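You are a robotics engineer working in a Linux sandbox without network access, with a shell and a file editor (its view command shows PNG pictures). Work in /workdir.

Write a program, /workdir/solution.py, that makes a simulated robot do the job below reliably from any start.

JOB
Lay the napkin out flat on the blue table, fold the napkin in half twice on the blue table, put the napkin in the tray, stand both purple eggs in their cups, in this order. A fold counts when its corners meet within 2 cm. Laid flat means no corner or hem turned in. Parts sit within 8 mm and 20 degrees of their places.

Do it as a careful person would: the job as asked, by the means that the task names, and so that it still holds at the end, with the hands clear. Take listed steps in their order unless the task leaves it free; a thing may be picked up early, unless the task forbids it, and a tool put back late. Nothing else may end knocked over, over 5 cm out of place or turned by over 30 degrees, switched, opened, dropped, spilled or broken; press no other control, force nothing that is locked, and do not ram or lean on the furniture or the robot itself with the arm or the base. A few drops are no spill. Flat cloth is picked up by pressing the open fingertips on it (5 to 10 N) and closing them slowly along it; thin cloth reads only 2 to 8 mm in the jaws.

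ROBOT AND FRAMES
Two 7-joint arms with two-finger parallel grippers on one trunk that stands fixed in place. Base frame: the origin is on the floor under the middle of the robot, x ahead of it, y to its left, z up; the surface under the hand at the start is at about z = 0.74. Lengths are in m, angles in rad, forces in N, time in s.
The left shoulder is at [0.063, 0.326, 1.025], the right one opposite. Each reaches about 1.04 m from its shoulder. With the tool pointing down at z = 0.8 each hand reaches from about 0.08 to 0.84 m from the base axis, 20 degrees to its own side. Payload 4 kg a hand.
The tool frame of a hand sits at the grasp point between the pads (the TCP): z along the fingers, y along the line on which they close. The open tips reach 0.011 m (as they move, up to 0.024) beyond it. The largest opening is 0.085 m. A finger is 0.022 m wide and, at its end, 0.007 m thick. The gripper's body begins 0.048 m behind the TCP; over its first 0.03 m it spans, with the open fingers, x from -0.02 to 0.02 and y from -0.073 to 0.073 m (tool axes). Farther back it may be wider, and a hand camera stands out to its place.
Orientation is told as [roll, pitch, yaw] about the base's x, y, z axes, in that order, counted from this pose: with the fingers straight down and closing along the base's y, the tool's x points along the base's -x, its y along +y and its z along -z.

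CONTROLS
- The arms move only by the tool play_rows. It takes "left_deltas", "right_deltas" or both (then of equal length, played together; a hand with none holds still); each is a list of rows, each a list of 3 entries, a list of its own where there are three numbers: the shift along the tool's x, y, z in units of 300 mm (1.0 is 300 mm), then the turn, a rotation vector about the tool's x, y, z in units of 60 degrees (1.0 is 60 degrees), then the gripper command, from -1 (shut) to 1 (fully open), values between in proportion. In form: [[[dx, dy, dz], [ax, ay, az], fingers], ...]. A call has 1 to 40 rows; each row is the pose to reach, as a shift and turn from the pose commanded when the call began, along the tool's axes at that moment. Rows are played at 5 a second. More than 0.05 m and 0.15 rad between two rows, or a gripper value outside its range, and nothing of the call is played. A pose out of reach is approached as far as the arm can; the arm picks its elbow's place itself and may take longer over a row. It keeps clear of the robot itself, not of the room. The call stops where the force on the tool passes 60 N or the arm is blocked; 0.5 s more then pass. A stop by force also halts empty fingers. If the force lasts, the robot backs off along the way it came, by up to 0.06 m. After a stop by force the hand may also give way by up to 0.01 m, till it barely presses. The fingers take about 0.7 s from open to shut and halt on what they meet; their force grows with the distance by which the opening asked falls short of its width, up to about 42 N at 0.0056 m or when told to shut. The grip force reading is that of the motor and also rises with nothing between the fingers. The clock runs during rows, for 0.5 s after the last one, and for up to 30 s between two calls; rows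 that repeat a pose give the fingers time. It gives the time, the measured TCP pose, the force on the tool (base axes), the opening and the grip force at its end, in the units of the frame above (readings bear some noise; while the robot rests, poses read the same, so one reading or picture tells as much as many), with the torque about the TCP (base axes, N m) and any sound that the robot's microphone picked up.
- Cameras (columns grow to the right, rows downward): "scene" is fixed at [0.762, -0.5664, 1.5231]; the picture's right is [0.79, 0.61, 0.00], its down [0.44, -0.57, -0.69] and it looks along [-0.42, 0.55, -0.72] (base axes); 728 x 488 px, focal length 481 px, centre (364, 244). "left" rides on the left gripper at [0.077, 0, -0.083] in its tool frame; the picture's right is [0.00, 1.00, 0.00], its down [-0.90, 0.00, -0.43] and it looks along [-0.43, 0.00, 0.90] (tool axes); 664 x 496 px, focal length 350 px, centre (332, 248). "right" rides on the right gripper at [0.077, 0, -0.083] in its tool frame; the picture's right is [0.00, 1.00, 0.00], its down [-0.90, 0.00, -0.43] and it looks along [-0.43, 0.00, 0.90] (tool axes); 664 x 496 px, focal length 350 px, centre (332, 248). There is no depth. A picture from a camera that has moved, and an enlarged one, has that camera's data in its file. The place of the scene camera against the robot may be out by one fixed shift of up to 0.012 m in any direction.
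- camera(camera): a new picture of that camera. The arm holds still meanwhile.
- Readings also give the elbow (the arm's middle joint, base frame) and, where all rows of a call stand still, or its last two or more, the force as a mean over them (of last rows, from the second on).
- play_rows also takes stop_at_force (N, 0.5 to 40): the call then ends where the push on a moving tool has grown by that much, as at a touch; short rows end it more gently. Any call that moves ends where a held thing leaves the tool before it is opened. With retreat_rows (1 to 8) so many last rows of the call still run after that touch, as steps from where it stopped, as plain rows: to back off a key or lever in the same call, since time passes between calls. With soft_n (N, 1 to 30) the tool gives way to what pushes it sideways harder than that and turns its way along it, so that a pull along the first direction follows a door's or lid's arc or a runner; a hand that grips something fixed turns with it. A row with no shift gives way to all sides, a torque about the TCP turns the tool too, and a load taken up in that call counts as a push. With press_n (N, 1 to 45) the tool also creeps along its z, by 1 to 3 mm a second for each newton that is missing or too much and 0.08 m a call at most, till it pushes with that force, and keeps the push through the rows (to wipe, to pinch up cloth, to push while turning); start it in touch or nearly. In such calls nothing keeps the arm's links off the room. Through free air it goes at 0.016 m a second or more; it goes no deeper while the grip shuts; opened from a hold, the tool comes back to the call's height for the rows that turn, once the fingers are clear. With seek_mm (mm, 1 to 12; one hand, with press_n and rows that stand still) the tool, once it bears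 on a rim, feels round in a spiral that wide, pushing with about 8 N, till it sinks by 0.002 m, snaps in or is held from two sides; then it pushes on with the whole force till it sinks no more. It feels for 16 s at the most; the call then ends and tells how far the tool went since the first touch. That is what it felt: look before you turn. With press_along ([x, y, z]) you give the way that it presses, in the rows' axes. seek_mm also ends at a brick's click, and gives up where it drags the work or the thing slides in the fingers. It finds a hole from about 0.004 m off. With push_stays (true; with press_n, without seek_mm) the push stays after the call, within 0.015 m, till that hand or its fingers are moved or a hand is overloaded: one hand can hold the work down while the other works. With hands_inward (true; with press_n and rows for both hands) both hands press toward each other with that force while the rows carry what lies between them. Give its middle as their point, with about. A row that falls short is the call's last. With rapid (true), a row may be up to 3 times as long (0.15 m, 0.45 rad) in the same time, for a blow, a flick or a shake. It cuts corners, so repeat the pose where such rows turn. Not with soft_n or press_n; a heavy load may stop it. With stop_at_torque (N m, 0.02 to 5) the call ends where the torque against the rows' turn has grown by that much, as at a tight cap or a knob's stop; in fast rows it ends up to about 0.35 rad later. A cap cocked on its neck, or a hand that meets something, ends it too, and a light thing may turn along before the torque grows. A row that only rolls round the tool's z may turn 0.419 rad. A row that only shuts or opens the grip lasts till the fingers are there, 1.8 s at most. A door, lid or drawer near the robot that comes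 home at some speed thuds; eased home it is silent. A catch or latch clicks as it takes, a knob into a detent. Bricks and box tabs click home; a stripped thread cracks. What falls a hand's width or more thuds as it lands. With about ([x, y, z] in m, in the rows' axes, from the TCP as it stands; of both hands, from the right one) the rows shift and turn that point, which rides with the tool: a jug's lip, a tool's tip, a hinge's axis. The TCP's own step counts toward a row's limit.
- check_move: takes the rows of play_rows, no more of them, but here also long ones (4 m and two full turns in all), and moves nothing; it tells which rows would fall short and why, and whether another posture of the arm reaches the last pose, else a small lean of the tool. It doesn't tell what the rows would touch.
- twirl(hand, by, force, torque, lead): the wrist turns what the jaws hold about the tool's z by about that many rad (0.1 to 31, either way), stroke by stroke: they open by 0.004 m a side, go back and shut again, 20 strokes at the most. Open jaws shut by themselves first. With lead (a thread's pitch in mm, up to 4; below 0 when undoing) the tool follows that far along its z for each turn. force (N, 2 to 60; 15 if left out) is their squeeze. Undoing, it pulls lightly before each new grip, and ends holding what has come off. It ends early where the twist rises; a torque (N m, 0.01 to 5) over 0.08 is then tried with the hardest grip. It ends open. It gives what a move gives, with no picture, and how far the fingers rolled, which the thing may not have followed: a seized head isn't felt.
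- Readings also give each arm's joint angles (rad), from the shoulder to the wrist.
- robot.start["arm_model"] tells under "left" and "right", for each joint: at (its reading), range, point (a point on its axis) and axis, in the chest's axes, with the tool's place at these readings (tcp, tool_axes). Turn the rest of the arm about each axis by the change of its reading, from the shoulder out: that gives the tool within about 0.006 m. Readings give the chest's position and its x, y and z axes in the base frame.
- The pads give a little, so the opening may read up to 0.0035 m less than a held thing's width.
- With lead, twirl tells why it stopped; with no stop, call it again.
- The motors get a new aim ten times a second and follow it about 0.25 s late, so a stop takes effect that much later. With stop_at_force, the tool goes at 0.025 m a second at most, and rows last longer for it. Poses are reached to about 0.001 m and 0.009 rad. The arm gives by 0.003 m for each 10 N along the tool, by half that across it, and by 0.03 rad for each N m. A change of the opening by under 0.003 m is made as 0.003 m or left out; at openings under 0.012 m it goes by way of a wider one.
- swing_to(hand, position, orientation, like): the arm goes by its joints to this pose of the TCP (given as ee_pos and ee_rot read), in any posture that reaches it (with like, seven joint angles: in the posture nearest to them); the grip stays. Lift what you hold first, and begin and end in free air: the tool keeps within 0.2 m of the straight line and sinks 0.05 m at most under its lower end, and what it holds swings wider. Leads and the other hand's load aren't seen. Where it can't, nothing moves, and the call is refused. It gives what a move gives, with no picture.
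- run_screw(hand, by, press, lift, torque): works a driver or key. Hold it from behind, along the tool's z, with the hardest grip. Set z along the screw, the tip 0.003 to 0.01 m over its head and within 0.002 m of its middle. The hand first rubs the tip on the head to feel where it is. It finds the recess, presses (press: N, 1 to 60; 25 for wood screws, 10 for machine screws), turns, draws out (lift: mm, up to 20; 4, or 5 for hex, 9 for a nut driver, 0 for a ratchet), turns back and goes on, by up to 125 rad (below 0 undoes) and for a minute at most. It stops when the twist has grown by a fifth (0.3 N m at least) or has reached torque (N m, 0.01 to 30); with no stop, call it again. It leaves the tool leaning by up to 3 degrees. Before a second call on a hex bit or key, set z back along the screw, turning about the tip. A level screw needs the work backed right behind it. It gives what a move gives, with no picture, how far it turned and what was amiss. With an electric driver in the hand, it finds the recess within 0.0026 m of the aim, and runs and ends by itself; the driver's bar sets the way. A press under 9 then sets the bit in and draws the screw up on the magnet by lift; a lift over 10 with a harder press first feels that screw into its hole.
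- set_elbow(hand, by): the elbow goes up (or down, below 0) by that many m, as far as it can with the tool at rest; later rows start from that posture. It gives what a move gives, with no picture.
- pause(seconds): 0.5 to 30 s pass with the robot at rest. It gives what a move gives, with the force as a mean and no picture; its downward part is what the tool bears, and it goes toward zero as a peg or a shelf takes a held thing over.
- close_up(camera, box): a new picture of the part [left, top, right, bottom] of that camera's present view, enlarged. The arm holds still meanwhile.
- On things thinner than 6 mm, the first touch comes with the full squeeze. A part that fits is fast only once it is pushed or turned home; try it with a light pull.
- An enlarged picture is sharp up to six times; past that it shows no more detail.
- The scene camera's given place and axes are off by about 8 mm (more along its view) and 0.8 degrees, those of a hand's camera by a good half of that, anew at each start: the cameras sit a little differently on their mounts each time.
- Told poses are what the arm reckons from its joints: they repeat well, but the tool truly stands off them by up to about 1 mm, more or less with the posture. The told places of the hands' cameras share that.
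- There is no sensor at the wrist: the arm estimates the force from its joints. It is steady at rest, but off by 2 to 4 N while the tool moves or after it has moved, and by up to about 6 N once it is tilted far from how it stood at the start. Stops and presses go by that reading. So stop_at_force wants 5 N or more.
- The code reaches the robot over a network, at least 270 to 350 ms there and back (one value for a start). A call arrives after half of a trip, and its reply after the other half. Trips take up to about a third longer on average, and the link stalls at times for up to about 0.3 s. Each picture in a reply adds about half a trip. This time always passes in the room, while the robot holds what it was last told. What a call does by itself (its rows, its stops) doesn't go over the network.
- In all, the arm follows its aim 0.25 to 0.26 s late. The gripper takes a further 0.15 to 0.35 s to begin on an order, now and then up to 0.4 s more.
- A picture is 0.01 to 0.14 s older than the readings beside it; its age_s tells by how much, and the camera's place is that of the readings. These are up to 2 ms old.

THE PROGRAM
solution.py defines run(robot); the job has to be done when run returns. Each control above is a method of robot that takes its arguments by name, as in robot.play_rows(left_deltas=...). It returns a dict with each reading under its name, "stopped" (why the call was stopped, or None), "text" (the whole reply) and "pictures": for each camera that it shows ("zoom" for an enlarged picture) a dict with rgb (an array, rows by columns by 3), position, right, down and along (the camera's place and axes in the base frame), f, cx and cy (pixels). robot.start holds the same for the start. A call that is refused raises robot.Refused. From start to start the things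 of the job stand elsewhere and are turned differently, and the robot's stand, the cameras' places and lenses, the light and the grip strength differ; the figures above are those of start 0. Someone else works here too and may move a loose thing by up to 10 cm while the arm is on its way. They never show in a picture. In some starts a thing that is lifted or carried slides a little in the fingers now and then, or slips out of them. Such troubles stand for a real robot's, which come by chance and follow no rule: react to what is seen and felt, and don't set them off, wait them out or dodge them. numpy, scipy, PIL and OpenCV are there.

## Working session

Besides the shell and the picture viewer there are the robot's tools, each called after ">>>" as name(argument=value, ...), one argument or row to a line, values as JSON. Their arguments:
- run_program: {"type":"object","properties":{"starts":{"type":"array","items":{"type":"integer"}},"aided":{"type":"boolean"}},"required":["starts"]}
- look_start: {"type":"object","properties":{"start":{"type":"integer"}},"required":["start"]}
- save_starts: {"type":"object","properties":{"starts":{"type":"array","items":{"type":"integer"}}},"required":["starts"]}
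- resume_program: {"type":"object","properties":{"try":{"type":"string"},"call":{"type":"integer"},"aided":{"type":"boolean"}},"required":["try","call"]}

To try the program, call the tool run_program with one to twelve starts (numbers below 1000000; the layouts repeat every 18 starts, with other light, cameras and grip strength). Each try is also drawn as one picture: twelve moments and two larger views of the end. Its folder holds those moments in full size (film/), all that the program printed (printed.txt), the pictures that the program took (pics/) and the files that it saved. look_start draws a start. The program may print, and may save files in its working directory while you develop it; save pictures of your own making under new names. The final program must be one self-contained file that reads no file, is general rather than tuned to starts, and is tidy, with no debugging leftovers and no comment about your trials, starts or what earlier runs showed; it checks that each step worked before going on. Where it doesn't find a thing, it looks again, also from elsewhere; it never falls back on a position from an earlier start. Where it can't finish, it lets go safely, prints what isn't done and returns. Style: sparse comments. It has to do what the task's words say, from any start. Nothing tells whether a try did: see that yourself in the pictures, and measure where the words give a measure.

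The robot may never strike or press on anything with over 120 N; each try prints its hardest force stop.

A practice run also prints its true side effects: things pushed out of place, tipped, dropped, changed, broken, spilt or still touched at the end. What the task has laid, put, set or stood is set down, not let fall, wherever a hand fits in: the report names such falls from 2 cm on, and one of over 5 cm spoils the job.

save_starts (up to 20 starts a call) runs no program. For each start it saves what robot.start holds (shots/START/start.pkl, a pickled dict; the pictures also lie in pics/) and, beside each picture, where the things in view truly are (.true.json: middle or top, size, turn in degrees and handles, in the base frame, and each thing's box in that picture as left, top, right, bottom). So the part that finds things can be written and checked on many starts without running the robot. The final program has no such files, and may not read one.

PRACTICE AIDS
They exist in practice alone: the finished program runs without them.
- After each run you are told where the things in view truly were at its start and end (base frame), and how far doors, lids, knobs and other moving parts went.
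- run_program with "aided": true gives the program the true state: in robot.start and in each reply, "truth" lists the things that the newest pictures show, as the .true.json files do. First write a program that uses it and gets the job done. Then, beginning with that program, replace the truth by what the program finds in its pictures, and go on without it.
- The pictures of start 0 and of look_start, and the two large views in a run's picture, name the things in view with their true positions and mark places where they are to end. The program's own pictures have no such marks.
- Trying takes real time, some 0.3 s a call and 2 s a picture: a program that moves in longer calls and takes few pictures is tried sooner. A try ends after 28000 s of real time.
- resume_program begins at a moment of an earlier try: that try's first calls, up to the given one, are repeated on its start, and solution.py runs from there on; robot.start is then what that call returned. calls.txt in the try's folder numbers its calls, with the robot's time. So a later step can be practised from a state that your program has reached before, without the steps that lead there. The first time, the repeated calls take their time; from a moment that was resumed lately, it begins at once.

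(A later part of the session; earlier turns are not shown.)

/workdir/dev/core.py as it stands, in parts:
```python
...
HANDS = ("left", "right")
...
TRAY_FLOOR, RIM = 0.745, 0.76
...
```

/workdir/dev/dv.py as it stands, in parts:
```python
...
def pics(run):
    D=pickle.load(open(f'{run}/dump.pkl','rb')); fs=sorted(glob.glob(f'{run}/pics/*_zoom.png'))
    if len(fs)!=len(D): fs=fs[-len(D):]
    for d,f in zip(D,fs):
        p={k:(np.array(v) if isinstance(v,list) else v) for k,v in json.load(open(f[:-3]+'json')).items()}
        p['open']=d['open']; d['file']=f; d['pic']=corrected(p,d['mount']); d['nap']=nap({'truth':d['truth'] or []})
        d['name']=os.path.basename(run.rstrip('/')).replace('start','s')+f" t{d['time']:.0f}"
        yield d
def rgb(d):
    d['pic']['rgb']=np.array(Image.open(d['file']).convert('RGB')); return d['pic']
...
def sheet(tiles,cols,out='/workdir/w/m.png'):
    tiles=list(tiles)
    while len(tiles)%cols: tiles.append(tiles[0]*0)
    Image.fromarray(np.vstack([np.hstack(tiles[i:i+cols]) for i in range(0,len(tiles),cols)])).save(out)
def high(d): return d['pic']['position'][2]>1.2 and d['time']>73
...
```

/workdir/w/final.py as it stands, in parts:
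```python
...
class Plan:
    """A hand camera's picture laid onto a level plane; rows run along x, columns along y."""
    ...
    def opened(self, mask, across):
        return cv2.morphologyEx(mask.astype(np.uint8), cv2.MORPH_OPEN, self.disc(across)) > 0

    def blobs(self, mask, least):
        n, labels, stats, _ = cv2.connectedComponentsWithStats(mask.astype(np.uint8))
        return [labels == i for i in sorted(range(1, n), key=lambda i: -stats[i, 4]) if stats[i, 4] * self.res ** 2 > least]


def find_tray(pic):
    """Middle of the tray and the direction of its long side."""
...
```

```bash
cd /workdir/dev; cat core.py; cat dv.py; cat t53.py
```

```text
import itertools
import math
from collections import namedtuple

import cv2
import numpy as np
from scipy import ndimage, optimize
from scipy.spatial.transform import Rotation as Rot

PI = math.pi
HANDS = ("left", "right")
TABLE = 0.74
TIP = 0.024
OPEN = 0.085
SHOULDER = {"left": np.array([0.06, 0.33, 1.025]), "right": np.array([0.06, -0.33, 1.025])}
WRIST = 0.335
NEAR, REACH = 0.33, 0.705
UPPER_ARM, FOREARM = 0.42, 0.314
YAWS = {"left": (0.3, 5.4), "right": (0.9, 6.0)}
POSTURE = {"left": [0.0, 0.45, -0.5, 1.45, 0.2, 1.35, -0.4], "right": [-0.1, 0.45, -0.5, 1.45, 0.2, 1.35, -0.4]}
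FLIP = np.diag([-1.0, 1.0, -1.0])
UP, FAR = np.array([0.0, 0.0, 1.0]), np.array([1.0, 0.0])
EYE = np.array([0.077, 0.0, -0.083 - TIP])
GAZE = np.array([-0.18, 0.0, 0.984])
ZOOM, WHOLE = [125, 0, 539, 310], [0, 0, 664, 496]
FINGERS = [0.24, 0.27, 0.47, 0.95], [0.5, 0.09, 0.09, 0.4]
SIDE = 0.354
CHECK = SIDE / 24
TRAY = (0.33, 0.25)
TRAY_FLOOR, RIM = 0.745, 0.76
CUP_TOP, CUP_R, CUP_GAP = 0.775, 0.0225, 0.068
EGG_R, EGG_L, EGG_POINT = 0.0212, 0.0276, 0.0022
SEAT = 0.7905
WAYS = np.array([[math.cos(a), math.sin(a)] for a in np.arange(32) * PI / 16])


DUMP, TAG = [], [""]  #D
def log(*a):  #D
    with open("log.txt", "a") as f:  #D
        print(*[np.round(x, 4).tolist() if isinstance(x, (np.ndarray, float)) else x for x in a], file=f)  #D


def unit(v):
    return np.asarray(v, float) / max(np.linalg.norm(v), 1e-9)


def dist(a, b):
    return float(np.linalg.norm(np.asarray(a) - b))


def v3(xy, z=0.0):
    return np.array([xy[0], xy[1], z], float)


def heading(a):
    return np.array([math.cos(a), math.sin(a)])


def angle(v):
    return math.atan2(v[1], v[0])


def perp(v):
    return np.array([-v[1], v[0]])


def cross(a, b):
    return a[..., 0] * b[..., 1] - a[..., 1] * b[..., 0]


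def wrap(a, period=2 * PI):
    return (a + period / 2) % period - period / 2


class Pose(namedtuple("Pose", "tip yaw lean width")):
    """Place of the shut fingertips, unwrapped yaw, lean (toward the wrist, in rad) and opening."""

    @property
    def rot(self):
        return Rot.from_rotvec(v3(perp(self.lean))).as_matrix() @ Rot.from_rotvec(UP * self.yaw).as_matrix() @ FLIP

    @property
    def tcp(self):
        return self.tip - TIP * self.rot[:, 2]

    @property
    def wrist(self):
        return self.tip - WRIST * self.rot[:, 2]

    def but(self, **kw):
        return self._replace(**kw)

    def moved(self, d):
        return self._replace(tip=self.tip + d)

    def back(self, d):
        return self.moved(-d * self.rot[:, 2])


def pose(tip, yaw, width, lean=(0, 0)):
    return Pose(np.array(tip, float), float(yaw), np.array(lean, float), float(width))


def pose_of(tip, rot, width):
    R = rot @ FLIP
    lean = unit(R[:2, 2]) * math.acos(min(R[2, 2], 1))
    return pose(tip, angle((Rot.from_rotvec(-v3(perp(lean))).as_matrix() @ R)[:, 0]), width, lean)


def fit_yaw(hand, tip, yaw, turn=0.0, period=PI):
    """Of the equal yaws, the one that leaves the wrist most room for the turn to come."""
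    mid = angle(np.asarray(tip)[:2] - SHOULDER[hand][:2]) + sum(YAWS[hand]) / 2 - turn / 2
    return mid + wrap(yaw - mid, period)


def in_reach(hand, p, way=None):
    """The pose, leaned toward the shoulder (or along a given way) as far as the reach demands."""
    to = unit((SHOULDER[hand] - p.tip)[:2])
    way = to if way is None else way * np.sign(way @ to)
    for a in np.arange(0, 1.2, 0.01):
        q = p.but(lean=p.lean + a * way)
        if dist(q.wrist, SHOULDER[hand]) < REACH:
            return q
    return None


def reachable(hand, p):
    return in_reach(hand, p) or p


def grounded(p):
    """The pose shifted so that the low edge of the leaning fingertips meets the aim."""
    tilt = np.linalg.norm(p.lean)
    return p.moved(v3(-0.008 * unit(p.lean) * min(1, tilt / 0.15), 0.011 * math.sin(tilt)))


def aimed(hand, target, far, yaw=None, lean=(0, 0)):
    """A pose that has the target in the clear part of the hand's picture, that far from the camera."""
    to, a = unit((SHOULDER[hand] - target)[:2]), 0
    for _ in range(50):
        p = pose(target, fit_yaw(hand, target, PI, 0, 2 * PI) if yaw is None else yaw, OPEN, lean + a * to)
        p = p.moved(-p.rot @ (EYE + far * GAZE))
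        reach = dist(p.wrist, SHOULDER[hand])
        if NEAR < reach < REACH:
            break
        a += 0.02 * np.sign(reach - 0.5)
    return p


def between(a, b, step=0.045, rows=1):
    """Rows from the poses a to the poses b, each a dict by hand."""
    need = max(max((dist(a[h].tip, b[h].tip) + TIP * dist(a[h].lean, b[h].lean)) / step,
                   math.hypot(a[h].yaw - b[h].yaw, dist(a[h].lean, b[h].lean)) / 0.13) for h in b)
    n = max(rows, math.ceil(need))
    return [{h: Pose(*(u + (v - u) * k / n for u, v in zip(a[h], b[h]))) for h in b} for k in range(1, n + 1)]


class Arms:
    def __init__(self, robot):
        self.robot, self.reply = robot, robot.start
        if "left_ee_pos" not in self.reply:  #D
            self.reply = robot.pause(seconds=0.5)  #D
        self.at, self.mount = {}, {h: np.zeros(6) for h in HANDS}
        for h in HANDS:
            w = self.width(h)
            j7 = self.reply[h + "_joint angles"][6]
            self.at[h] = pose([0, 0, 0], PI - j7 if h == "left" else PI + j7, 0 if w < 0.012 else min(w, OPEN))
            self.at[h] = self.measured(h)

    def width(self, hand):
        return self.reply[hand + "_gripper_width"]

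    def force(self, hand):  #D
        return np.array(self.reply.get(hand + "_mean force", self.reply[hand + "_wrist_force"]))  #D
  #D
    def measured(self, hand):
        old, rot = self.at[hand], Rot.from_euler("xyz", self.reply[hand + "_ee_rot"]).as_matrix() @ FLIP
        p = pose_of(self.reply[hand + "_ee_pos"] + TIP * rot[:, 2], rot, old.width)
        return p.but(yaw=old.yaw + wrap(p.yaw - old.yaw))

    def deltas(self, rows):
        out = {}
        for h in rows[0]:
            R, p = self.at[h].rot, self.at[h].tcp
            out[h + "_deltas"] = [[(R.T @ (r[h].tcp - p) / 0.3).tolist(),
                                   (Rot.from_matrix(R.T @ r[h].rot).as_rotvec() / (PI / 3)).tolist(),
                                   float(np.clip(2 * r[h].width / OPEN - 1, -1, 1))] for r in rows]
        return out

    def play(self, rows, **kw):
        """Plays the rows; tells whether the hands arrived."""
        while rows:
            n = next((i for i, r in enumerate(rows[:40]) if any(abs(r[h].yaw - self.at[h].yaw) > 2.2 for h in r)), 40)
            part, rows = rows[:n], rows[n:]
            self.reply = self.robot.play_rows(**self.deltas(part), **kw)
            for ln in self.reply["text"].split("\n"):  #D
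                if not ln.startswith(("time", "left_", "right_", "chest", "left joints", "right joints", "stops so far")):  #D
                    log("   !", self.reply["time"], ln[:200])  #D
            short = bool(self.reply["stopped"]) or "out of reach" in self.reply["text"]
            for h, p in part[-1].items():
                self.at[h] = p
                real = self.measured(h)
                if short or "press_n" in kw or dist(real.tip, p.tip) > 0.008:
                    self.at[h] = real
            if self.reply["stopped"] or any(dist(self.at[h].tip, p.tip) > 0.015 for h, p in part[-1].items()) and short:
                return False
            if rows:
                rows = between(self.at, rows[0]) + rows[1:]
        return True

    def route(self, *legs):
        """Rows through the legs, each a dict of poses by hand, or that with a step and a least number of rows."""
        rows, now = [], self.at
        for leg in legs:
            goal, *pace = leg if isinstance(leg, tuple) else (leg,)
            rows += between(now, goal, *pace)
            now = goal
        return rows

    def go(self, *legs, **kw):
        return self.play(self.route(*legs), **kw)

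    def way_to(self, goals, height):
        """Legs up, across and down to the goals."""
        up = {h: reachable(h, self.at[h].but(tip=v3(self.at[h].tip, max(self.at[h].tip[2], height)))) for h in goals}
        over = {h: reachable(h, p.but(tip=v3(p.tip, max(p.tip[2], height)))) for h, p in goals.items()}
        return [leg for leg, end in ((up, self.at), (over, goals)) if any(dist(leg[h].tip, end[h].tip) > 1e-6 for h in goals)] + [goals]

    def travel(self, goals, *then, height=0.85):
        return self.go(*self.way_to(goals, height), *then)

    def can(self, *legs):
        rows = self.route(*legs)
        text = self.robot.check_move(**self.deltas(rows[::-math.ceil(len(rows) / 40)][::-1]))["text"]
        log("  can", text[:200])  #D
        return "every row is in reach" in text

    def shot(self, hand, box=ZOOM):
        self.seen = self.robot.close_up(camera=hand, box=box)
        pic = dict(self.seen["pictures"]["zoom"], open=self.width(hand) > 0.08)
        DUMP.append(dict(hand=hand, time=self.reply["time"], mount=self.mount[hand], truth=self.seen.get("truth"), open=pic["open"], tag=TAG[0]))  #D
        return corrected(pic, self.mount[hand])

    def straighten(self, hand):
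        """Brings an arm that has wandered into an odd posture back into the usual one."""
        joints = self.reply[hand + "_joint angles"]
        log("  joints", hand, joints, self.reply[hand + "_elbow"])  #D
        if joints[5] < 0 or not -0.5 < joints[1] < 1.1 or abs(joints[2]) > 1.8 or abs(joints[4]) > 1.5:
            p = self.at[hand]
            self.travel({hand: pose([0.45, p.tip[1], 1.02], fit_yaw(hand, [0.45, p.tip[1]], PI, 0, 2 * PI), OPEN)}, height=0.95)
            self.swing(hand, self.at[hand])

    def swing(self, hand, p):
        rpy = Rot.from_matrix(p.rot @ FLIP).as_euler("xyz")
        try:
            self.reply = self.robot.swing_to(hand=hand, position=p.tcp.tolist(), orientation=rpy.tolist(), like=POSTURE[hand])
        except self.robot.Refused:
            log("refused", hand)  #D
            return self.go({hand: p})
        self.at[hand] = p.but(width=self.at[hand].width)
        self.at[hand] = self.measured(hand)
        log("swing", hand, self.reply["time"], self.reply[hand + "_joint angles"], self.reply["stopped"])  #D


def nap(reply):  #D
    return next((t for t in reply.get("truth", []) if t["name"] == "napkin"), None)  #D
import pickle, json, glob, os, sys
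from PIL import Image
_d=os.path.dirname(os.path.abspath(__file__))
exec(open(_d+'/core.py').read()); exec(open(_d+'/vis.py').read())
def pics(run):
    D=pickle.load(open(f'{run}/dump.pkl','rb')); fs=sorted(glob.glob(f'{run}/pics/*_zoom.png'))
    if len(fs)!=len(D): fs=fs[-len(D):]
    for d,f in zip(D,fs):
        p={k:(np.array(v) if isinstance(v,list) else v) for k,v in json.load(open(f[:-3]+'json')).items()}
        p['open']=d['open']; d['file']=f; d['pic']=corrected(p,d['mount']); d['nap']=nap({'truth':d['truth'] or []})
        d['name']=os.path.basename(run.rstrip('/')).replace('start','s')+f" t{d['time']:.0f}"
        yield d
def rgb(d):
    d['pic']['rgb']=np.array(Image.open(d['file']).convert('RGB')); return d['pic']
def tile(d,span,px,centre=None,marks=True):
    pic=rgb(d); T=d['nap']
    c=np.array(centre if centre is not None else T['centre'][:2] if T else onto(pic,[332,248],TABLE))
    pl=Plan(pic,c-span/2,c+span/2+span/px,0.741,span/px); im=np.ascontiguousarray(pl.rgb[:px,:px][::-1,::-1].clip(0,255).astype('u1'))
    if T and marks:
        for j,q in enumerate(T['own_corners']):
            rc=(np.array(q[:2])-pl.lo)/pl.res; P=(int(px-1-rc[1]),int(px-1-rc[0]))
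            cv2.circle(im,P,2,(255,0,0),-1); cv2.putText(im,f"{j}",(P[0]+3,P[1]),0,0.4,(255,0,0),1)
    cv2.putText(im,d['name']+(f" {T['lies_open']}" if T else '')+' '+d['tag'],(2,11),0,0.4,(255,255,255),1)
    return im
def sheet(tiles,cols,out='/workdir/w/m.png'):
    tiles=list(tiles)
    while len(tiles)%cols: tiles.append(tiles[0]*0)
    Image.fromarray(np.vstack([np.hstack(tiles[i:i+cols]) for i in range(0,len(tiles),cols)])).save(out)
def high(d): return d['pic']['position'][2]>1.2 and d['time']>73
if __name__=='__main__':
    cols,span,px=int(sys.argv[1]),float(sys.argv[2]),int(sys.argv[3]); cond=sys.argv[4]
    sheet([tile(d,span,px) for r in sys.argv[5:] for d in pics(r) if eval(cond,globals(),dict(d=d,t=d['time'],tag=d['tag']))][:60],cols)
from dv import *
for r in sorted(glob.glob('../runs/083*')):
    for d in pics(r):
        if d['tag']=='tray':
            t=find_tray(rgb(d)); c=t and find_cloth_in_tray(d['pic'],*t)
            if c: print(d['name'],round(c.area/SIDE**2,3),c.folds(t[1]))
```

```bash
cd /workdir/dev; cat > t54.py <<'E'
from dv import *
for r in sorted(glob.glob('../runs/088*')):
    ds=list(pics(r))
    d=ds[0]; pic=rgb(d)
    plan = Plan(pic, (0.1, -0.6), (0.9, 0.3), RIM, 0.002)
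    m=plan.seen&(plan.warm>0.15)
    bl=plan.blobs(plan.opened(m,0.03),0.001)
    out=[]
    for b in bl[:4]:
        c=np.median(plan.rgb[b],0); out.append((round(b.sum()*4e-6,3),c.astype(int).tolist(),round(float(c[0]/c[1]),2),round(float(np.median(plan.warm[b])),2)))
    print(d['name'],find_tray(pic) is not None,out, 'table',np.median(plan.rgb[plan.seen&(plan.warm<-0.1)],0))
E
python t54.py; for s in 63 71 55; do echo == $s; grep -E "CYCLE|REDO|corner|laid|missed|  t |square|Stopped" ../runs/088_start$s/log.txt | cut -c1-170; done
```

```text
088_s54 t21 True [(np.float64(0.074), [172, 145, 88], 1.19, 0.31), (np.float64(0.052), [43, 53, 25], 0.81, 0.23), (np.float64(0.01), [28, 32, 16], 0.88, 0.22), (np.float64(0.005), [54, 58, 35], 0.93, 0.2)] table [ 77.  95. 108.]
088_s55 t21 True [(np.float64(0.074), [192, 158, 100], 1.22, 0.31), (np.float64(0.032), [53, 59, 29], 0.9, 0.26), (np.float64(0.01), [35, 37, 19], 0.95, 0.24), (np.float64(0.004), [65, 65, 41], 1.0, 0.21)] table [ 85. 102. 124.]
088_s56 t20 True [(np.float64(0.072), [159, 133, 84], 1.2, 0.3), (np.float64(0.034), [44, 50, 24], 0.88, 0.26), (np.float64(0.006), [56, 57, 36], 0.98, 0.2)] table [ 72.  90. 109.]
088_s57 t18 True [(np.float64(0.121), [48, 51, 23], 0.94, 0.31), (np.float64(0.073), [183, 144, 88], 1.27, 0.34), (np.float64(0.021), [33, 30, 21], 1.1, 0.2), (np.float64(0.005), [167, 132, 76], 1.26, 0.3)] table [ 83.  96. 109.]
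088_s58 t19 True [(np.float64(0.073), [192, 161, 104], 1.19, 0.29), (np.float64(0.061), [48, 54, 25], 0.89, 0.28), (np.float64(0.002), [62, 64, 40], 0.97, 0.2), (np.float64(0.001), [165, 133, 71], 1.24, 0.25)] table [ 86. 107. 130.]
088_s59 t21 True [(np.float64(0.076), [56, 63, 32], 0.89, 0.26), (np.float64(0.073), [195, 162, 112], 1.2, 0.27), (np.float64(0.01), [34, 36, 18], 0.94, 0.25), (np.float64(0.01), [66, 66, 44], 1.0, 0.19)] table [ 89. 109. 137.]
088_s60 t20 True [(np.float64(0.076), [180, 144, 94], 1.25, 0.31), (np.float64(0.065), [47, 48, 22], 0.98, 0.32), (np.float64(0.002), [61, 59, 36], 1.03, 0.24)] table [ 79.  94. 119.]
088_s61 t21 True [(np.float64(0.074), [177, 144, 92], 1.23, 0.31), (np.float64(0.065), [43, 47, 21], 0.91, 0.3), (np.float64(0.002), [56, 56, 35], 1.0, 0.22), (np.float64(0.001), [16, 16, 7], 1.0, 0.25)] table [ 78.  94. 114.]
088_s62 t18 True [(np.float64(0.073), [215, 181, 121], 1.19, 0.28), (np.float64(0.038), [50, 55, 28], 0.91, 0.25)] table [100. 124. 153.]
088_s63 t21 True [(np.float64(0.089), [67, 73, 39], 0.92, 0.25), (np.float64(0.073), [218, 177, 121], 1.23, 0.28), (np.float64(0.02), [79, 79, 51], 1.0, 0.2)] table [100. 121. 149.]
088_s69 t20 False [(np.float64(0.005), [212, 214, 146], 0.99, 0.18), (np.float64(0.003), [211, 210, 151], 1.0, 0.16), (np.float64(0.002), [210, 210, 150], 1.0, 0.16)] table [102. 151. 182.]
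088_s71 t20 True [(np.float64(0.082), [43, 49, 24], 0.88, 0.26), (np.float64(0.073), [190, 154, 93], 1.23, 0.33), (np.float64(0.013), [36, 33, 23], 1.09, 0.18), (np.float64(0.01), [172, 141, 85], 1.22, 0.28)] table [ 90. 107. 119.]
== 63
CYCLE w1 0.225 [0.5372, 0.3342] - [0.6047, 0.1438] C
  laid 107.2 1 0.235 True False
  square 0.9509 0.3368 [4, 13, 19, 0] 0.0161
  square 0.998 0.3479 [2, 3, 3, 2] 0.0037
  square 1.0026 0.3482 [2, 1, 2, 2] 0.0023
  corner 178 2 0.98 [3.0, -6.0]
  corner 179 3 0.98 [4.0, 1.0]
  t 0.89
REDO 289.1
CYCLE w1 0.222 [0.6176, 0.4887] - [0.5551, 0.2757] -
CYCLE w-1 0.215 [0.4481, 0.3445] - [0.405, 0.1356] -
  laid 398.8 -1 0.215 True False
CYCLE w1 0.2394 [0.5747, 0.3284] C [0.3694, 0.2054] -
  laid 435.4 1 0.2394 True False
  square 0.9415 0.3414 [12, 4, 9, 6] 0.0162
  square 0.9647 0.3412 [4, 8, 6, 0] 0.0056
  square 0.9791 0.3466 [4, 9, 5, 2] 0.0064
  corner 179 7 0.93 [8.0, -1.0]
  corner 177 3 0.92 [6.0, 7.0]
  t 1.01
  corner [179.0, 180.0, 196.0, 176.0] 9 [0.97, 0.98, 0.98, 0.98, 0.97, 0.96, 0.91, 0.81] [-1.0, -18.0] 0.6
REDO 607.0
CYCLE w1 0.225 [0.6451, 0.4651] C [0.533, 0.2857] -
CYCLE w-1 0.2233 [0.4653, 0.3783] - [0.3332, 0.1983] -
  laid 687.0 -1 0.2233 False False
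CYCLE w1 0.225 [0.5948, 0.3492] C [0.6496, 0.1931] -
  laid 723.5 1 0.235 True False
REDO 732.1
CYCLE w-1 0.2379 [0.5008, 0.3916] - [0.3275, 0.2286] -
  laid 789.0 -1 0.2379 True False
CYCLE w-1 0.2265 [0.3481, 0.49] - [0.3185, 0.2655] -
  laid 824.7 -1 0.2265 True False
CYCLE w-1 0.2339 [0.3206, 0.3121] - [0.3231, 0.0782] -
  laid 861.0 -1 0.2339 True False
REDO 868.6
CYCLE w-1 0.225 [0.5442, 0.4618] - [0.4598, 0.3095] C
  laid 929.8 -1 0.225 True False
CYCLE w1 0.215 [0.3999, 0.4901] - [0.4759, 0.3382] -
REDO 961.2
== 71
CYCLE w1 0.2076 [0.5679, 0.2881] - [0.708, 0.1113] S
  laid 105.9 1 0.2076 True False
  square 0.9122 0.3135 [2, 10, 11, 8] 0.0336
  square 0.9873 0.3484 [1, 2, 3, 1] 0.0027
  square 0.9979 0.3512 [1, 1, 2, 1] 0.0023
  corner 178 3 0.98 [4.0, -7.0]
  corner 179 3 0.98 [4.0, 1.0]
  t 1.01
  corner [167.0, 182.0, 184.0, 164.0] 6 [0.94, 0.82, 0.9, 0.98, 0.89, 0.87, 0.7, 0.86] [-10.0, -3.0] -7.2
REDO 279.3
CYCLE w1 0.2193 [0.6856, 0.0859] - [0.4956, -0.0236] -
  laid 339.1 1 0.1812 True False
CYCLE w-1 0.289 [0.5029, 0.1133] C [0.7236, 0.0429] C
  laid 376.1 -1 0.2138 True False
CYCLE w1 0.2333 [0.7552, 0.2544] - [0.7551, 0.0211] -
CYCLE w-1 0.2357 [0.4105, 0.2636] C [0.4252, 0.0284] -
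  laid 437.8 -1 0.2357 True False
CYCLE w-1 0.242 [0.4059, 0.0387] S [0.6722, 0.0011] -
  laid 478.9 -1 0.242 True False
CYCLE w1 0.289 [0.6642, 0.2915] C [0.6887, 0.0256] C
  laid 517.9 1 0.289 True False
  square 0.9625 0.3388 [10, 1, 23, 2] 0.0163
  square 0.9807 0.3386 [9, 1, 17, 7] 0.0128
CYCLE w-1T 0.289 [0.4018, 0.2642] - [0.4187, -0.0326] -
  laid 587.5 -1 0.289 True True
  square 0.9831 0.3409 [13, 3, 12, 4] 0.012
  square 0.9831 0.3409 [13, 3, 12, 4] 0.012
  square 1.0009 0.3507 [3, 6, 4, 8] 0.006
  square 1.0037 0.351 [3, 6, 3, 8] 0.006
  corner 178 10 0.83 [1.0, -1.0]
  corner 179 4 0.96 [2.0, 2.0]
  t 0.97
  corner [178.0, 184.0, 184.0, 179.0] 8 [0.99, 0.98, 0.98, 0.98, 0.97, 0.98, 0.99, 0.98] [5.0, -16.0] -6.4
REDO 773.4
CYCLE w-1 0.289 [0.7443, 0.3263] C [0.5013, 0.1446] C
  laid 863.9 -1 0.289 True False
CYCLE w1 0.2362 [0.6301, 0.1018] - [0.4376, -0.035] -
  laid 902.1 1 0.2462 True False
  square 0.9441 0.3418 [2, 5, 4, 41] 0.029
  square 0.9667 0.3432 [1, 5, 4, 37] 0.0273
CYCLE w-1T 0.289 [0.3851, 0.3501] C [0.3895, 0.0591] C
  laid 974.5 -1 0.289 True True
  square 0.9842 0.3459 [9, 2, 2, 2] 0.0059
  square 0.9842 0.3459 [9, 2, 2, 2] 0.0059
  square 0.9917 0.342 [6, 5, 2, 3] 0.0045
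  square 0.9945 0.3439 [2, 5, 2, 1] 0.0047
  corner 180 4 0.98 [3.0, -4.0]
  corner 178 4 0.97 [2.0, 3.0]
  t 0.9
  corner [175.0, 184.0, 186.0, 178.0] 8 [0.99, 0.99, 0.99, 0.98, 0.95, 0.97, 0.99, 0.97] [10.0, -8.0] -1.4
== 55
CYCLE w1 0.289 [0.5488, 0.261] C [0.741, 0.1286] C
  laid 113.0 1 0.289 True False
  square 0.9314 0.3271 [1, 3, 2, 3] 0.0029
CYCLE w-1T 0.2747 [0.3328, 0.2132] - [0.3532, -0.0657] -
  laid 188.6 -1 0.2747 True True
  square 0.9849 0.3416 [4, 4, 5, 5] 0.01
  square 0.9849 0.3416 [4, 4, 5, 5] 0.01
  square 0.9927 0.3409 [6, 3, 2, 2] 0.0051
  square 1.0032 0.3478 [4, 2, 1, 1] 0.0039
  corner 179 4 0.9 [1.0, -2.0]
  corner 180 3 0.98 [4.0, 2.0]
  t 1.0
  corner [177.0, 189.0, 204.0, 180.0] 8 [0.97, 0.98, 0.98, 0.99, 0.98, 0.99, 0.99, 0.97] [-1.0, -25.0] 1.9
REDO 356.3
CYCLE w1 0.289 [0.6327, 0.2356] C [0.4282, 0.0939] C
  laid 456.6 1 0.2432 True False
CYCLE w-1 0.228 [0.4791, 0.2126] - [0.5974, 0.0176] C
  laid 494.0 -1 0.228 True False
  square 0.8805 0.3259 [39, 12, 2, 13] 0.0292
  square 0.9664 0.3467 [55, 3, 3, 4] 0.0396
CYCLE w1T 0.289 [0.6346, 0.3301] C [0.647, 0.0369] C
  laid 565.1 1 0.289 True True
  square 0.9009 0.3108 [2, 1, 1, 21] 0.0161
CYCLE w1 0.2848 [0.6628, 0.2258] - [0.6516, -0.0639] -
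  laid 628.0 1 0.2848 True False
  square 0.983 0.3422 [6, 0, 18, 2] 0.0151
  square 0.983 0.3422 [6, 0, 18, 2] 0.0151
  square 0.9872 0.343 [5, 3, 8, 2] 0.0059
  square 1.006 0.3475 [4, 0, 5, 3] 0.0042
  corner 177 1 0.98 [2.0, -2.0]
  corner 179 4 0.98 [4.0, -0.0]
  t 1.01
  corner [179.0, 185.0, 181.0, 179.0] 3 [0.99, 0.99, 0.99, 0.99, 0.99, 0.99, 0.98, 0.98] [2.0, -7.0] -4.1
```

```bash
cd /workdir/dev; cat > t55.py <<'E'
from dv import *
ims=[]
for s in (69,62):
    ds=list(pics(f'../runs/088_start{s}'))
    ims.append(cv2.resize(rgb(ds[0])['rgb'],(600,450)))
for s in (69,62):
    for c in ('left',):
        f=sorted(glob.glob(f'../runs/088_start{s}/pics/000*{c}.png'))
        ims.append(cv2.resize(np.array(Image.open(f[0]).convert('RGB')),(600,450)))
sheet(ims,2)
E
python t55.py; ls /workdir/shots | wc -l; ls /workdir/shots | tr '\n' ' '
```

```text
18
0 1 10 11 12 13 14 15 16 17 2 3 4 5 6 7 8 9 
```

View /workdir/w/m.png

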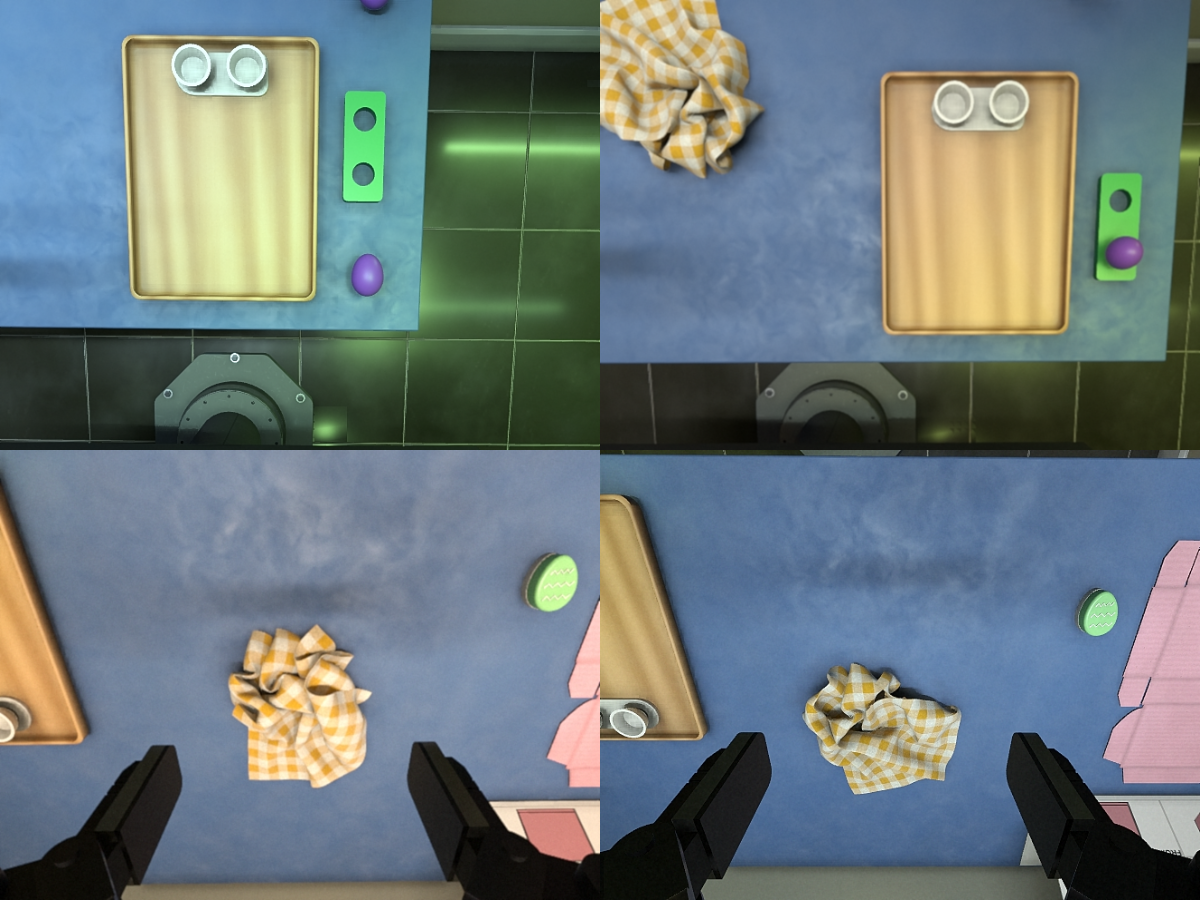

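```bash
cd /workdir/dev; cat > t56.py <<'E'
from dv import *
import re
seen={}
for r in sorted(glob.glob('../runs/*_start*')):
    s=int(re.search(r'start(\d+)',r).group(1))
    if s in seen: continue
    fs=[glob.glob(f'{r}/pics/000*{c}.png') for c in HANDS]
    if not all(fs): continue
    row=[]
    for f in fs:
        im=cv2.blur(np.array(Image.open(f[0]).convert('RGB')).astype(np.float32),(5,5)).reshape(-1,3)
        t=im[(im[:,2]>1.1*im[:,0])&(im[:,2]>50)]
        row+=[len(t)/len(im),*np.median(t/t[:,1:2],0)[[0,2]],np.median(t[:,1])]
    seen[s]=row
a=np.array([seen[s] for s in sorted(seen)])
np.set_printoptions(suppress=True,precision=2,linewidth=150)
print(len(a)); print(np.percentile(a,[0,5,25,50,75,95,100],axis=0)); print(seen.get(69)); print([ (s,np.round(seen[s],2).tolist()) for s in seen if min(seen[s][1],seen[s][5])<0.72 or max(seen[s][1],seen[s][5])>0.87])
E
python t56.py
```

```text
66
[[  0.5    0.76   1.14  79.92   0.09   0.65   0.96  69.32]
 [  0.56   0.8    1.15  88.75   0.11   0.76   1.    85.21]
 [  0.59   0.82   1.2   95.97   0.31   0.79   1.14  94.06]
 [  0.63   0.84   1.23 103.18   0.39   0.81   1.23 104.14]
 [  0.66   0.86   1.26 109.06   0.44   0.83   1.25 116.58]
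 [  0.71   0.88   1.31 127.16   0.47   0.86   1.31 134.13]
 [  0.72   0.92   1.33 144.36   0.48   0.88   1.32 145.28]]
[0.7127593033424019, np.float32(0.8835617), np.float32(1.17831), np.float32(132.56), 0.17610765643218032, np.float32(0.652863), np.float32(1.1088419), np.float32(145.28)]
[(12, [0.57, 0.91, 1.17, 94.2, 0.4, 0.85, 1.2, 131.16]), (13, [0.61, 0.87, 1.15, 124.16, 0.41, 0.85, 1.21, 114.56]), (8, [0.67, 0.87, 1.19, 121.48, 0.13, 0.86, 1.06, 99.32]), (38, [0.62, 0.87, 1.18, 100.04, 0.4, 0.8, 1.23, 93.0]), (43, [0.66, 0.88, 1.17, 120.64, 0.13, 0.81, 1.05, 107.4]), (45, [0.57, 0.91, 1.14, 90.64, 0.44, 0.81, 1.23, 120.44]), (50, [0.62, 0.92, 1.14, 101.6, 0.35, 0.87, 1.17, 97.24]), (51, [0.7, 0.83, 1.28, 105.08, 0.38, 0.88, 1.24, 115.44]), (58, [0.7, 0.87, 1.24, 115.44, 0.12, 0.77, 1.01, 128.84]), (69, [0.71, 0.88, 1.18, 132.56, 0.18, 0.65, 1.11, 145.28])]
```

```bash
cd /workdir/dev; for s in 56 58 54; do echo == $s; grep -E "CYCLE|REDO|corner|laid|missed|  t |square|Stopped|stopped|!" ../runs/088_start$s/log.txt | cut -c1-150; done; echo == 63; grep -nE "!|pinch|crease|middle|overview|folded|FOLD" ../runs/088_start63/log.txt | cut -c1-190 | head -60
```

```text
== 56
CYCLE w1 0.225 [0.3923, 0.2454] - [0.5875, 0.163] C
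  laid 108.3 1 0.225 True False
  square 0.922 0.3199 [8, 1, 19, 2] 0.0189
  square 0.9688 0.345 [4, 1, 4, 0] 0.012
  square 0.997 0.3495 [2, 1, 1, 1] 0.0021
  corner 178 3 0.99 [4.0, -8.0]
  corner 179 3 0.99 [3.0, 2.0]
  t 1.01
  corner [180.0, 179.0, 179.0, 177.0] 2 [0.66, 0.72, 0.5, 0.53, -0.12, 0.39, 0.7, 0.86] [-10.0, -34.0] 4.5
REDO 278.1
CYCLE w-1 0.289 [0.6019, 0.3199] C [0.4006, 0.1538] C
  laid 350.4 -1 0.289 True False
CYCLE w-1 0.207 [0.4215, 0.2837] - [0.3175, 0.1678] S
   ! 372.9 stopped in row 9 (left hand): the force on the tool changed by as much as was asked; the commanded pose now lies on the row's line, as far 
  laid 388.8 -1 0.1184 True False
CYCLE w1 0.215 [0.5319, 0.311] - [0.656, 0.1429] -
   ! 414.9 stopped in row 7 (left hand): the force on the tool changed by as much as was asked; the commanded pose now lies on the row's line, as far 
CYCLE w1 0.2388 [0.652, 0.2022] S [0.4637, 0.0277] -
  laid 453.8 1 0.2388 True False
  square 0.8989 0.3238 [6, 37, 20, 31] 0.0273
CYCLE w-1T 0.2704 [0.3875, 0.2177] - [0.3436, -0.0542] -
  laid 527.2 -1 0.2704 True True
  square 0.9855 0.3449 [6, 4, 3, 3] 0.0048
  square 0.9855 0.3449 [6, 4, 3, 3] 0.0048
  square 0.9855 0.3449 [6, 4, 3, 3] 0.0048
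  square 0.9884 0.3458 [6, 3, 2, 2] 0.0047
  corner 178 5 0.96 [2.0, 1.0]
  corner 180 4 0.97 [7.0, 6.0]
  t 1.01
  corner [178.0, 183.0, 186.0, 180.0] 6 [0.99, 0.99, 0.99, 0.99, 0.99, 0.99, 0.99, 0.99] [1.0, -10.0] -1.4
== 58
CYCLE w1 0.207 [0.5608, 0.3245] - [0.7323, 0.1877] S
  laid 108.0 1 0.207 True False
  square 0.9136 0.3265 [11, 7, 25, 0] 0.0256
  square 0.9897 0.344 [3, 2, 1, 1] 0.0042
  square 0.9946 0.3442 [2, 0, 0, 1] 0.0037
  corner 177 4 0.98 [3.0, -5.0]
  corner 180 3 0.98 [3.0, 2.0]
  t 0.99
   ! 267.2 stopped in row 23 (left hand): the force on the tool changed by as much as was asked; the commanded pose now lies on the row's line, as far
  corner [181.0, 196.0, 181.0, 172.0] 4 [0.98, 0.97, 0.93, 0.96, 0.97, 0.64, 0.27, 0.83] [17.0, -2.0] -1.6
REDO 294.7
CYCLE w-1 0.225 [0.439, 0.1842] - [0.4987, 0.0019] C
   ! 341.6 stopped in row 6 (right hand): the force on the tool changed by as much as was asked; the commanded pose now lies on the row's line, as far
CYCLE w-1 0.2317 [0.6093, 0.301] - [0.4219, 0.1648] C
  laid 382.9 -1 0.2317 True False
  square 0.9402 0.3339 [6, 15, 4, 36] 0.026
  square 0.9826 0.3481 [9, 13, 1, 33] 0.023
CYCLE w1T 0.289 [0.7014, 0.2705] - [0.673, -0.0256] -
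  laid 455.1 1 0.289 True True
  square 0.9603 0.3334 [4, 8, 8, 5] 0.0065
  square 0.9925 0.3453 [3, 6, 3, 1] 0.0039
  square 1.0019 0.351 [2, 4, 3, 0] 0.0029
  corner 180 5 0.97 [5.0, -2.0]
  corner 178 7 0.92 [4.0, 4.0]
  t 1.01
  corner [184.0, 179.0, 182.0, 180.0] 3 [0.99, 0.99, 0.99, 0.99, 0.98, 0.98, 0.98, 0.98] [2.0, -2.0] 1.9
== 54
CYCLE w1 0.289 [0.5929, 0.2702] C [0.7034, 0.1039] C
  laid 108.8 1 0.289 True False
  square 0.9591 0.3367 [1, 1, 3, 0] 0.0027
CYCLE w1 0.289 [0.6747, 0.265] C [0.6705, -0.0267] C
  laid 172.6 1 0.289 True False
  square 0.9405 0.3315 [3, 3, 9, 1] 0.0081
CYCLE w-1T 0.289 [0.4348, 0.3311] C [0.3939, 0.0329] C
  laid 246.8 -1 0.289 True True
  square 0.9041 0.3047 [1, 3, 5, 3] 0.0043
CYCLE w-1 0.289 [0.3112, 0.3224] C [0.3023, 0.0306] C
  laid 307.7 -1 0.289 True False
  square 1.0107 0.3531 [1, 2, 0, 2] 0.0035
  square 1.0107 0.3531 [1, 2, 0, 2] 0.0035
  square 1.0107 0.3531 [1, 2, 0, 2] 0.0035
  square 1.0157 0.3539 [0, 2, 1, 1] 0.0018
  corner 180 2 0.98 [3.0, -1.0]
  corner 180 2 0.98 [2.0, 1.0]
  t 1.01
  corner [182.0, 192.0, 179.0, 180.0] 1 [0.99, 0.99, 0.99, 0.99, 0.99, 0.99, 0.99, 0.99] [3.0, -3.0] -1.4
== 63
17:overview 76.0 None top None [0, 0, 0, 0] z [-740, -740, -740, -740] area 0.320  c0k1:0.96(595,115) c0k1:0.58(421,151)
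19:  pinch 86.9 [('left', [0.01, 0.04], 2.97, 0.0021), ('right', [0.02, -0.05], 4.37, 0.0021)] [6, 5]
21:overview 114.0 None top None [0, 0, 0, 0] z [-740, -740, -740, -740] area 0.951  c0k1:0.96(324,516) c0k2:0.94(301,169)
23:overview 140.3 None top None [0, 0, 0, 0] z [-740, -740, -740, -740] area 0.998  c0k0:0.96(667,485) c0k1:0.95(310,502) c0k2:0.94(285,153) c0k1:0.84(633,128)
25:overview 164.0 None top None [0, 0, 0, 0] z [-740, -740, -740, -740] area 1.003  c0k0:0.97(670,483) c0k1:0.95(313,501) c0k2:0.90(285,151) c0k1:0.90(639,124)
28:  middle [-2.0, 0.0]
29:  middle [1.0, 2.0]
30:  pinch 174.1 [('left', [-0.0, -0.0], 4.67, 0.0021), ('right', [-0.0, 0.0], 4.65, 0.0021)] [4, 6]
31:overview 199.6 None top None [0, 0, 0, 0] z [-740, -740, -740, -740] area 0.517  c0k0:0.96(471,441) c0k1:0.93(470,87) c0k2:0.89(291,81) c0k1:0.68(292,444)
34:  pinch 211.2 [('left', [-0.01, -0.02], 3.13, 0.0023), ('right', [0.38, -0.04], 3.14, 0.0047)] [15, 15]
35:  pinch 220.5 [('left', [0.0, -0.02], 3.13, 0.0052)] [13]
36:  crease 188.0
37:  crease 182.0
40:   ! 247.2 stopped in row 18 (left hand): the force on the tool changed by as much as was asked; the commanded pose now lies on the row's line, as far along as the tool got
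47:overview 289.1 None top None [0, 0, 0, 0] z [-740, -740, -740, -740] area 0.279  c0k1:0.89(480,283) c0k2:0.87(303,463) c0k1:0.76(306,268) c0k1:0.66(274,413)
49:  pinch 299.3 [('left', [0.0, -0.0], 3.82, 0.0008)] [6]
50:  pinch 310.4 [('left', [0.0, -0.0], 3.83, 0.0)] [5]
51:  pinch 321.9 [('left', [-0.0, -0.0], 3.83, 0.0016)] [5]
52:overview 340.6 None top None [0, 0, 0, 0] z [-740, -740, -740, -740] area 0.308 
54:  pinch 350.7 [('left', [0.03, 0.03], 2.46, 0.0052), ('right', [-0.2, -0.2], 3.79, 0.0036)] [7, 7]
55:   ! 355.6 stopped in row 9 (left hand): the force on the tool changed by as much as was asked; the commanded pose now lies on the row's line, as far along as the tool got
56:overview 364.9 None top None [0, 0, 0, 0] z [-740, -740, -740, -740] area 0.314 
58:  pinch 379.9 [('left', [-0.04, 0.01], 4.08, 0.0029), ('right', [0.01, -0.04], 6.58, 0.0021)] [8, 8]
60:overview 405.5 None top None [0, 0, 0, 0] z [-740, -740, -740, -740] area 0.521  c0k1:0.95(597,347) c0k2:0.79(544,545)
62:  pinch 417.6 [('left', [0.03, -0.04], 3.84, 0.0021), ('right', [0.02, -0.04], 3.67, 0.0021)] [7, 7]
64:overview 442.1 None top None [0, 0, 0, 0] z [-740, -740, -740, -740] area 0.942  c0k2:0.89(306,461) c0k1:0.63(644,109)
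66:overview 467.5 None top None [0, 0, 0, 0] z [-740, -740, -740, -740] area 0.965  c0k2:0.91(324,440) c0k1:0.86(668,445) c0k0:0.69(673,86)
68:overview 491.1 None top None [0, 0, 0, 0] z [-740, -740, -740, -740] area 0.979  c0k0:0.92(680,88) c0k1:0.91(668,445) c0k2:0.90(323,442)
71:  middle [2.0, -3.0]
72:  middle [1.0, -1.0]
73:  pinch 501.0 [('left', [-0.0, 0.0], 1.57, 0.0021), ('right', [-0.01, -0.0], 4.69, 0.0021)] [5, 6]
74:overview 526.5 None top None [0, 0, 0, 0] z [-740, -740, -740, -740] area 0.509  c0k1:0.96(471,440) c0k0:0.92(469,89) c0k1:0.66(293,87) c0k2:0.56(296,451)
77:  pinch 537.3 [('left', [-0.0, -0.03], 3.14, 0.0029), ('right', [0.38, -0.04], 3.14, 0.0052)] [13, 14]
78:  crease 201.0
79:  crease 190.0
80:  crease 182.0
87:   ! 592.8 stopped in row 24 (left hand): the force on the tool changed by as much as was asked; the commanded pose now lies on the row's line, as far along as the tool got
90:overview 607.0 None top None [0, 0, 0, 0] z [-740, -740, -740, -740] area 0.264  c0k2:0.79(442,285) c0k1:0.58(470,462)
93:  pinch 618.3 [('left', [-0.0, -0.0], 3.67, 0.0016)] [6]
94:overview 636.5 None top None [0, 0, 0, 0] z [-740, -740, -740, -740] area 0.320  c0k0:0.77(622,483)
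96:  pinch 646.6 [('left', [0.02, 0.03], 2.35, 0.0021), ('right', [-0.13, -0.2], 3.97, 0.0052)] [7, 7]
97:   ! 650.5 stopped in row 5 (left hand): the force on the tool changed by as much as was asked; the commanded pose now lies on the row's line, as far along as the tool got
98:overview 660.2 None top None [0, 0, 0, 0] z [-740, -740, -740, -740] area 0.301 
100:  pinch 671.5 [('left', [-0.01, 0.03], 3.36, 0.0013), ('right', [-0.03, -0.01], 4.99, 0.0021)] [7, 7]
101:   ! 678.2 stopped in row 11 (left hand): the held thing left the tool; the commanded pose is now the measured one
104:overview 693.6 None top None [0, 0, 0, 0] z [-740, -740, -740, -740] area 0.321  c0k0:0.81(566,349)
106:  pinch 703.5 [('left', [-0.0, 0.05], 2.93, 0.0021), ('right', [-0.21, -0.19], 3.73, 0.0052)] [7, 7]
108:overview 730.4 None top None [0, 0, 0, 0] z [-740, -740, -740, -740] area 0.430  c0k1:0.87(365,101)
110:overview 732.1 None top None [0, 0, 0, 0] z [-740, -740, -740, -740] area 0.430  c0k1:0.88(365,101)
112:  pinch 743.0 [('left', [-0.01, -0.0], 2.87, 0.0013)] [5]
113:overview 761.4 None top None [0, 0, 0, 0] z [-740, -740, -740, -740] area 0.322  c0k0:0.60(590,272)
115:  pinch 771.1 [('left', [-0.01, 0.03], 3.62, 0.0065), ('right', [-0.04, 0.02], 4.09, 0.0044)] [8, 7]
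117:overview 794.8 None top None [0, 0, 0, 0] z [-740, -740, -740, -740] area 0.376 
119:  pinch 806.1 [('left', [-0.01, 0.03], 3.62, 0.006), ('right', [-0.03, -0.01], 4.77, 0.0023)] [5, 7]
121:overview 830.5 None top None [0, 0, 0, 0] z [-740, -740, -740, -740] area 0.426 
123:  pinch 842.9 [('left', [-0.03, -0.0], 1.61, 0.0021), ('right', [-0.02, -0.03], 5.35, 0.0052)] [7, 7]
125:overview 867.0 None top None [0, 0, 0, 0] z [-740, -740, -740, -740] area 0.345 
127:overview 868.6 None top None [0, 0, 0, 0] z [-740, -740, -740, -740] area 0.345 
129:  pinch 882.1 [('left', [0.01, -0.0], 3.84, 0.0047)] [6]
130:overview 899.5 None top None [0, 0, 0, 0] z [-740, -740, -740, -740] area 0.234  c0k1:0.77(466,282)
```

```bash
cd /workdir/dev; cat > t57.py <<'E'
from dv import *
import re
np.set_printoptions(suppress=True,precision=2,linewidth=150)
def tab(pic):
    im=cv2.blur(pic['rgb'].astype(np.float32),(5,5)).reshape(-1,3)
    t=im[(im[:,2]>1.15*im[:,0])&(im[:,2]>50)]
    return np.r_[len(t)/len(im),np.median(t/t[:,1:2],0)[[0,2]],np.median(t[:,1])] if len(t) else None
for s in (69,62,58,59):
    print(s)
    ds=list(pics(f'../runs/088_start{s}'))
    for d in ds[:5]+[d for d in ds[5:] if high(d)][:3]+[d for d in ds if d['tag']=='tray'][:2]:
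        print('  ',d['hand'],d['name'],d['tag'],tab(rgb(d)))
ds=list(pics(f'../runs/088_start69'))
sheet([cv2.resize(rgb(d)['rgb'],(400,300)) for d in ds]+[cv2.resize(np.array(Image.open(glob.glob('../runs/088_start69/pics/000*right.png')[0]).convert('RGB')),(400,300))],3)
E
python t57.py; sed -n 286,326p job.py
```

```text
69
   right 088_s69 t20  [  0.36   0.68   1.26 149.  ]
   right 088_s69 t22  [  0.47   0.68   1.3  136.16]
   right 088_s69 t25  [  0.35   0.69   1.08 132.88]
   right 088_s69 t28  [  0.21   0.66   1.09 141.56]
   right 088_s69 t32  [  0.48   0.69   1.29 141.36]
62
   right 088_s62 t18  [  0.48   0.8    1.25 124.16]
   right 088_s62 t22  [  0.44   0.8    1.22 110.24]
   right 088_s62 t24  [  0.6    0.81   1.26 110.28]
   right 088_s62 t27  [  0.54   0.79   1.26 101.76]
   right 088_s62 t30  [  0.29   0.79   1.27 103.12]
   left 088_s62 t110 w1 [  0.52   0.76   1.33 112.52]
   left 088_s62 t146 w-1 [  0.51   0.76   1.33 120.6 ]
   left 088_s62 t180 w1 [  0.49   0.76   1.33 118.96]
   right 088_s62 t354 tray [  0.49   0.8    1.24 120.24]
   right 088_s62 t405 tray [  0.5    0.8    1.25 116.84]
58
   right 088_s58 t19  [  0.46   0.81   1.23 107.04]
   right 088_s58 t22  [ 0.43  0.81  1.21 93.84]
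   right 088_s58 t26  [ 0.65  0.81  1.23 96.44]
   right 088_s58 t30  [ 0.53  0.79  1.24 82.2 ]
   right 088_s58 t32  [ 0.33  0.8   1.24 82.84]
   left 088_s58 t76  [  0.75   0.88   1.24 116.76]
   left 088_s58 t114 w1 [  0.49   0.88   1.24 107.44]
   left 088_s58 t140 stroked [  0.47   0.88   1.24 109.32]
   right 088_s58 t630 tray [  0.46   0.81   1.23 106.6 ]
   right 088_s58 t676 tray [  0.47   0.81   1.23 106.44]
59
   right 088_s59 t21  [  0.48   0.81   1.29 108.64]
   right 088_s59 t24  [  0.48   0.82   1.26 100.56]
   right 088_s59 t27  [  0.64   0.82   1.29 101.52]
   right 088_s59 t31  [ 0.54  0.8   1.3  91.48]
   right 088_s59 t33  [ 0.32  0.81  1.3  97.  ]
   left 088_s59 t77  [  0.77   0.84   1.27 128.84]
   left 088_s59 t116 w1 [  0.51   0.84   1.28 113.12]
   left 088_s59 t140 pressed [  0.5    0.84   1.27 123.24]
   right 088_s59 t261 tray [  0.49   0.82   1.28 108.6 ]
   right 088_s59 t305 tray [  0.49   0.82   1.27 114.4 ]
        self.stroke({h: way for h in starts}, rows=13)
        self.let_go(starts)

    def set_down(self, hand, p):
        """Brings the shut fingers to the pose, by a low way over the cloth."""
        A = self.arms
        A.go(({hand: p.moved(0.04 * UP)}, 0.035), ({hand: p}, 0.015))

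    def iron(self, point, way, run):
        """The right hand holds the cloth down while the left one strokes it that way, from that far before the point and out over it."""
        A = self.arms
        pin, start = (grounded(pose(v3(point - behind * way, TABLE + z), A.at[h].yaw, 0, lean * way))
                      for h, behind, z, lean in (("right", run + 0.06, 0.002, -0.55), ("left", run, 0.005, 0.3)))
        self.set_down("right", pin)
        A.play([{"right": A.at["right"]}] * 4, press_n=16, press_along=(-UP @ pin.rot).tolist(), push_stays=True)
        log("  pinned", np.rint(1000 * (A.at["right"].tip - pin.tip)), np.round(A.force("right"), 1), A.width("right"))  #D
        for limit in (14, 20):
            self.set_down("left", start)
            rows = [{"left": A.at["left"].moved(v3(way) * d)} for d in [0] * 3 + list(np.arange(0, run + 0.024, 0.005))]
            smooth = A.play(rows, press_n=4, press_along=(-UP @ start.rot).tolist(), stop_at_force=limit)
            log("  ironed", np.rint(1000 * (A.at["left"].tip - start.tip)), np.round(A.force("left"), 1), np.round(A.force("right"), 1), np.rint(1000 * (A.measured("right").tip - pin.tip)))  #D
            if smooth:
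                break
            A.go(({"left": A.at["left"].moved(0.03 * UP)}, 0.02))
        A.go(({h: A.at[h].moved(0.045 * UP) for h in HANDS}, 0.025))

    # Laying flat

    def draw_apart(self, span):
        """Lifts the held cloth a little and draws the hands that far apart, or until it is taut; gives how far they are."""
        A = self.arms
        self.carry(({h: reachable(h, A.at[h].moved(0.06 * UP)) for h in HANDS}, 0.02))
        chord = A.at["left"].tip - A.at["right"].tip
        more = span - np.linalg.norm(chord)
        if more > 0.005 and self.holding():
            self.carry(({h: reachable(h, A.at[h].moved(SIGN[h] * unit(chord) * more / 2)) for h in HANDS}, 0.005), stop_at_force=12)
            if A.reply["stopped"] and self.holding():
                return dist(A.at["left"].tip, A.at["right"].tip) - 0.015
        return span

    def spread(self, holds, grips, span, way, turn_over, flap=0.0):
```

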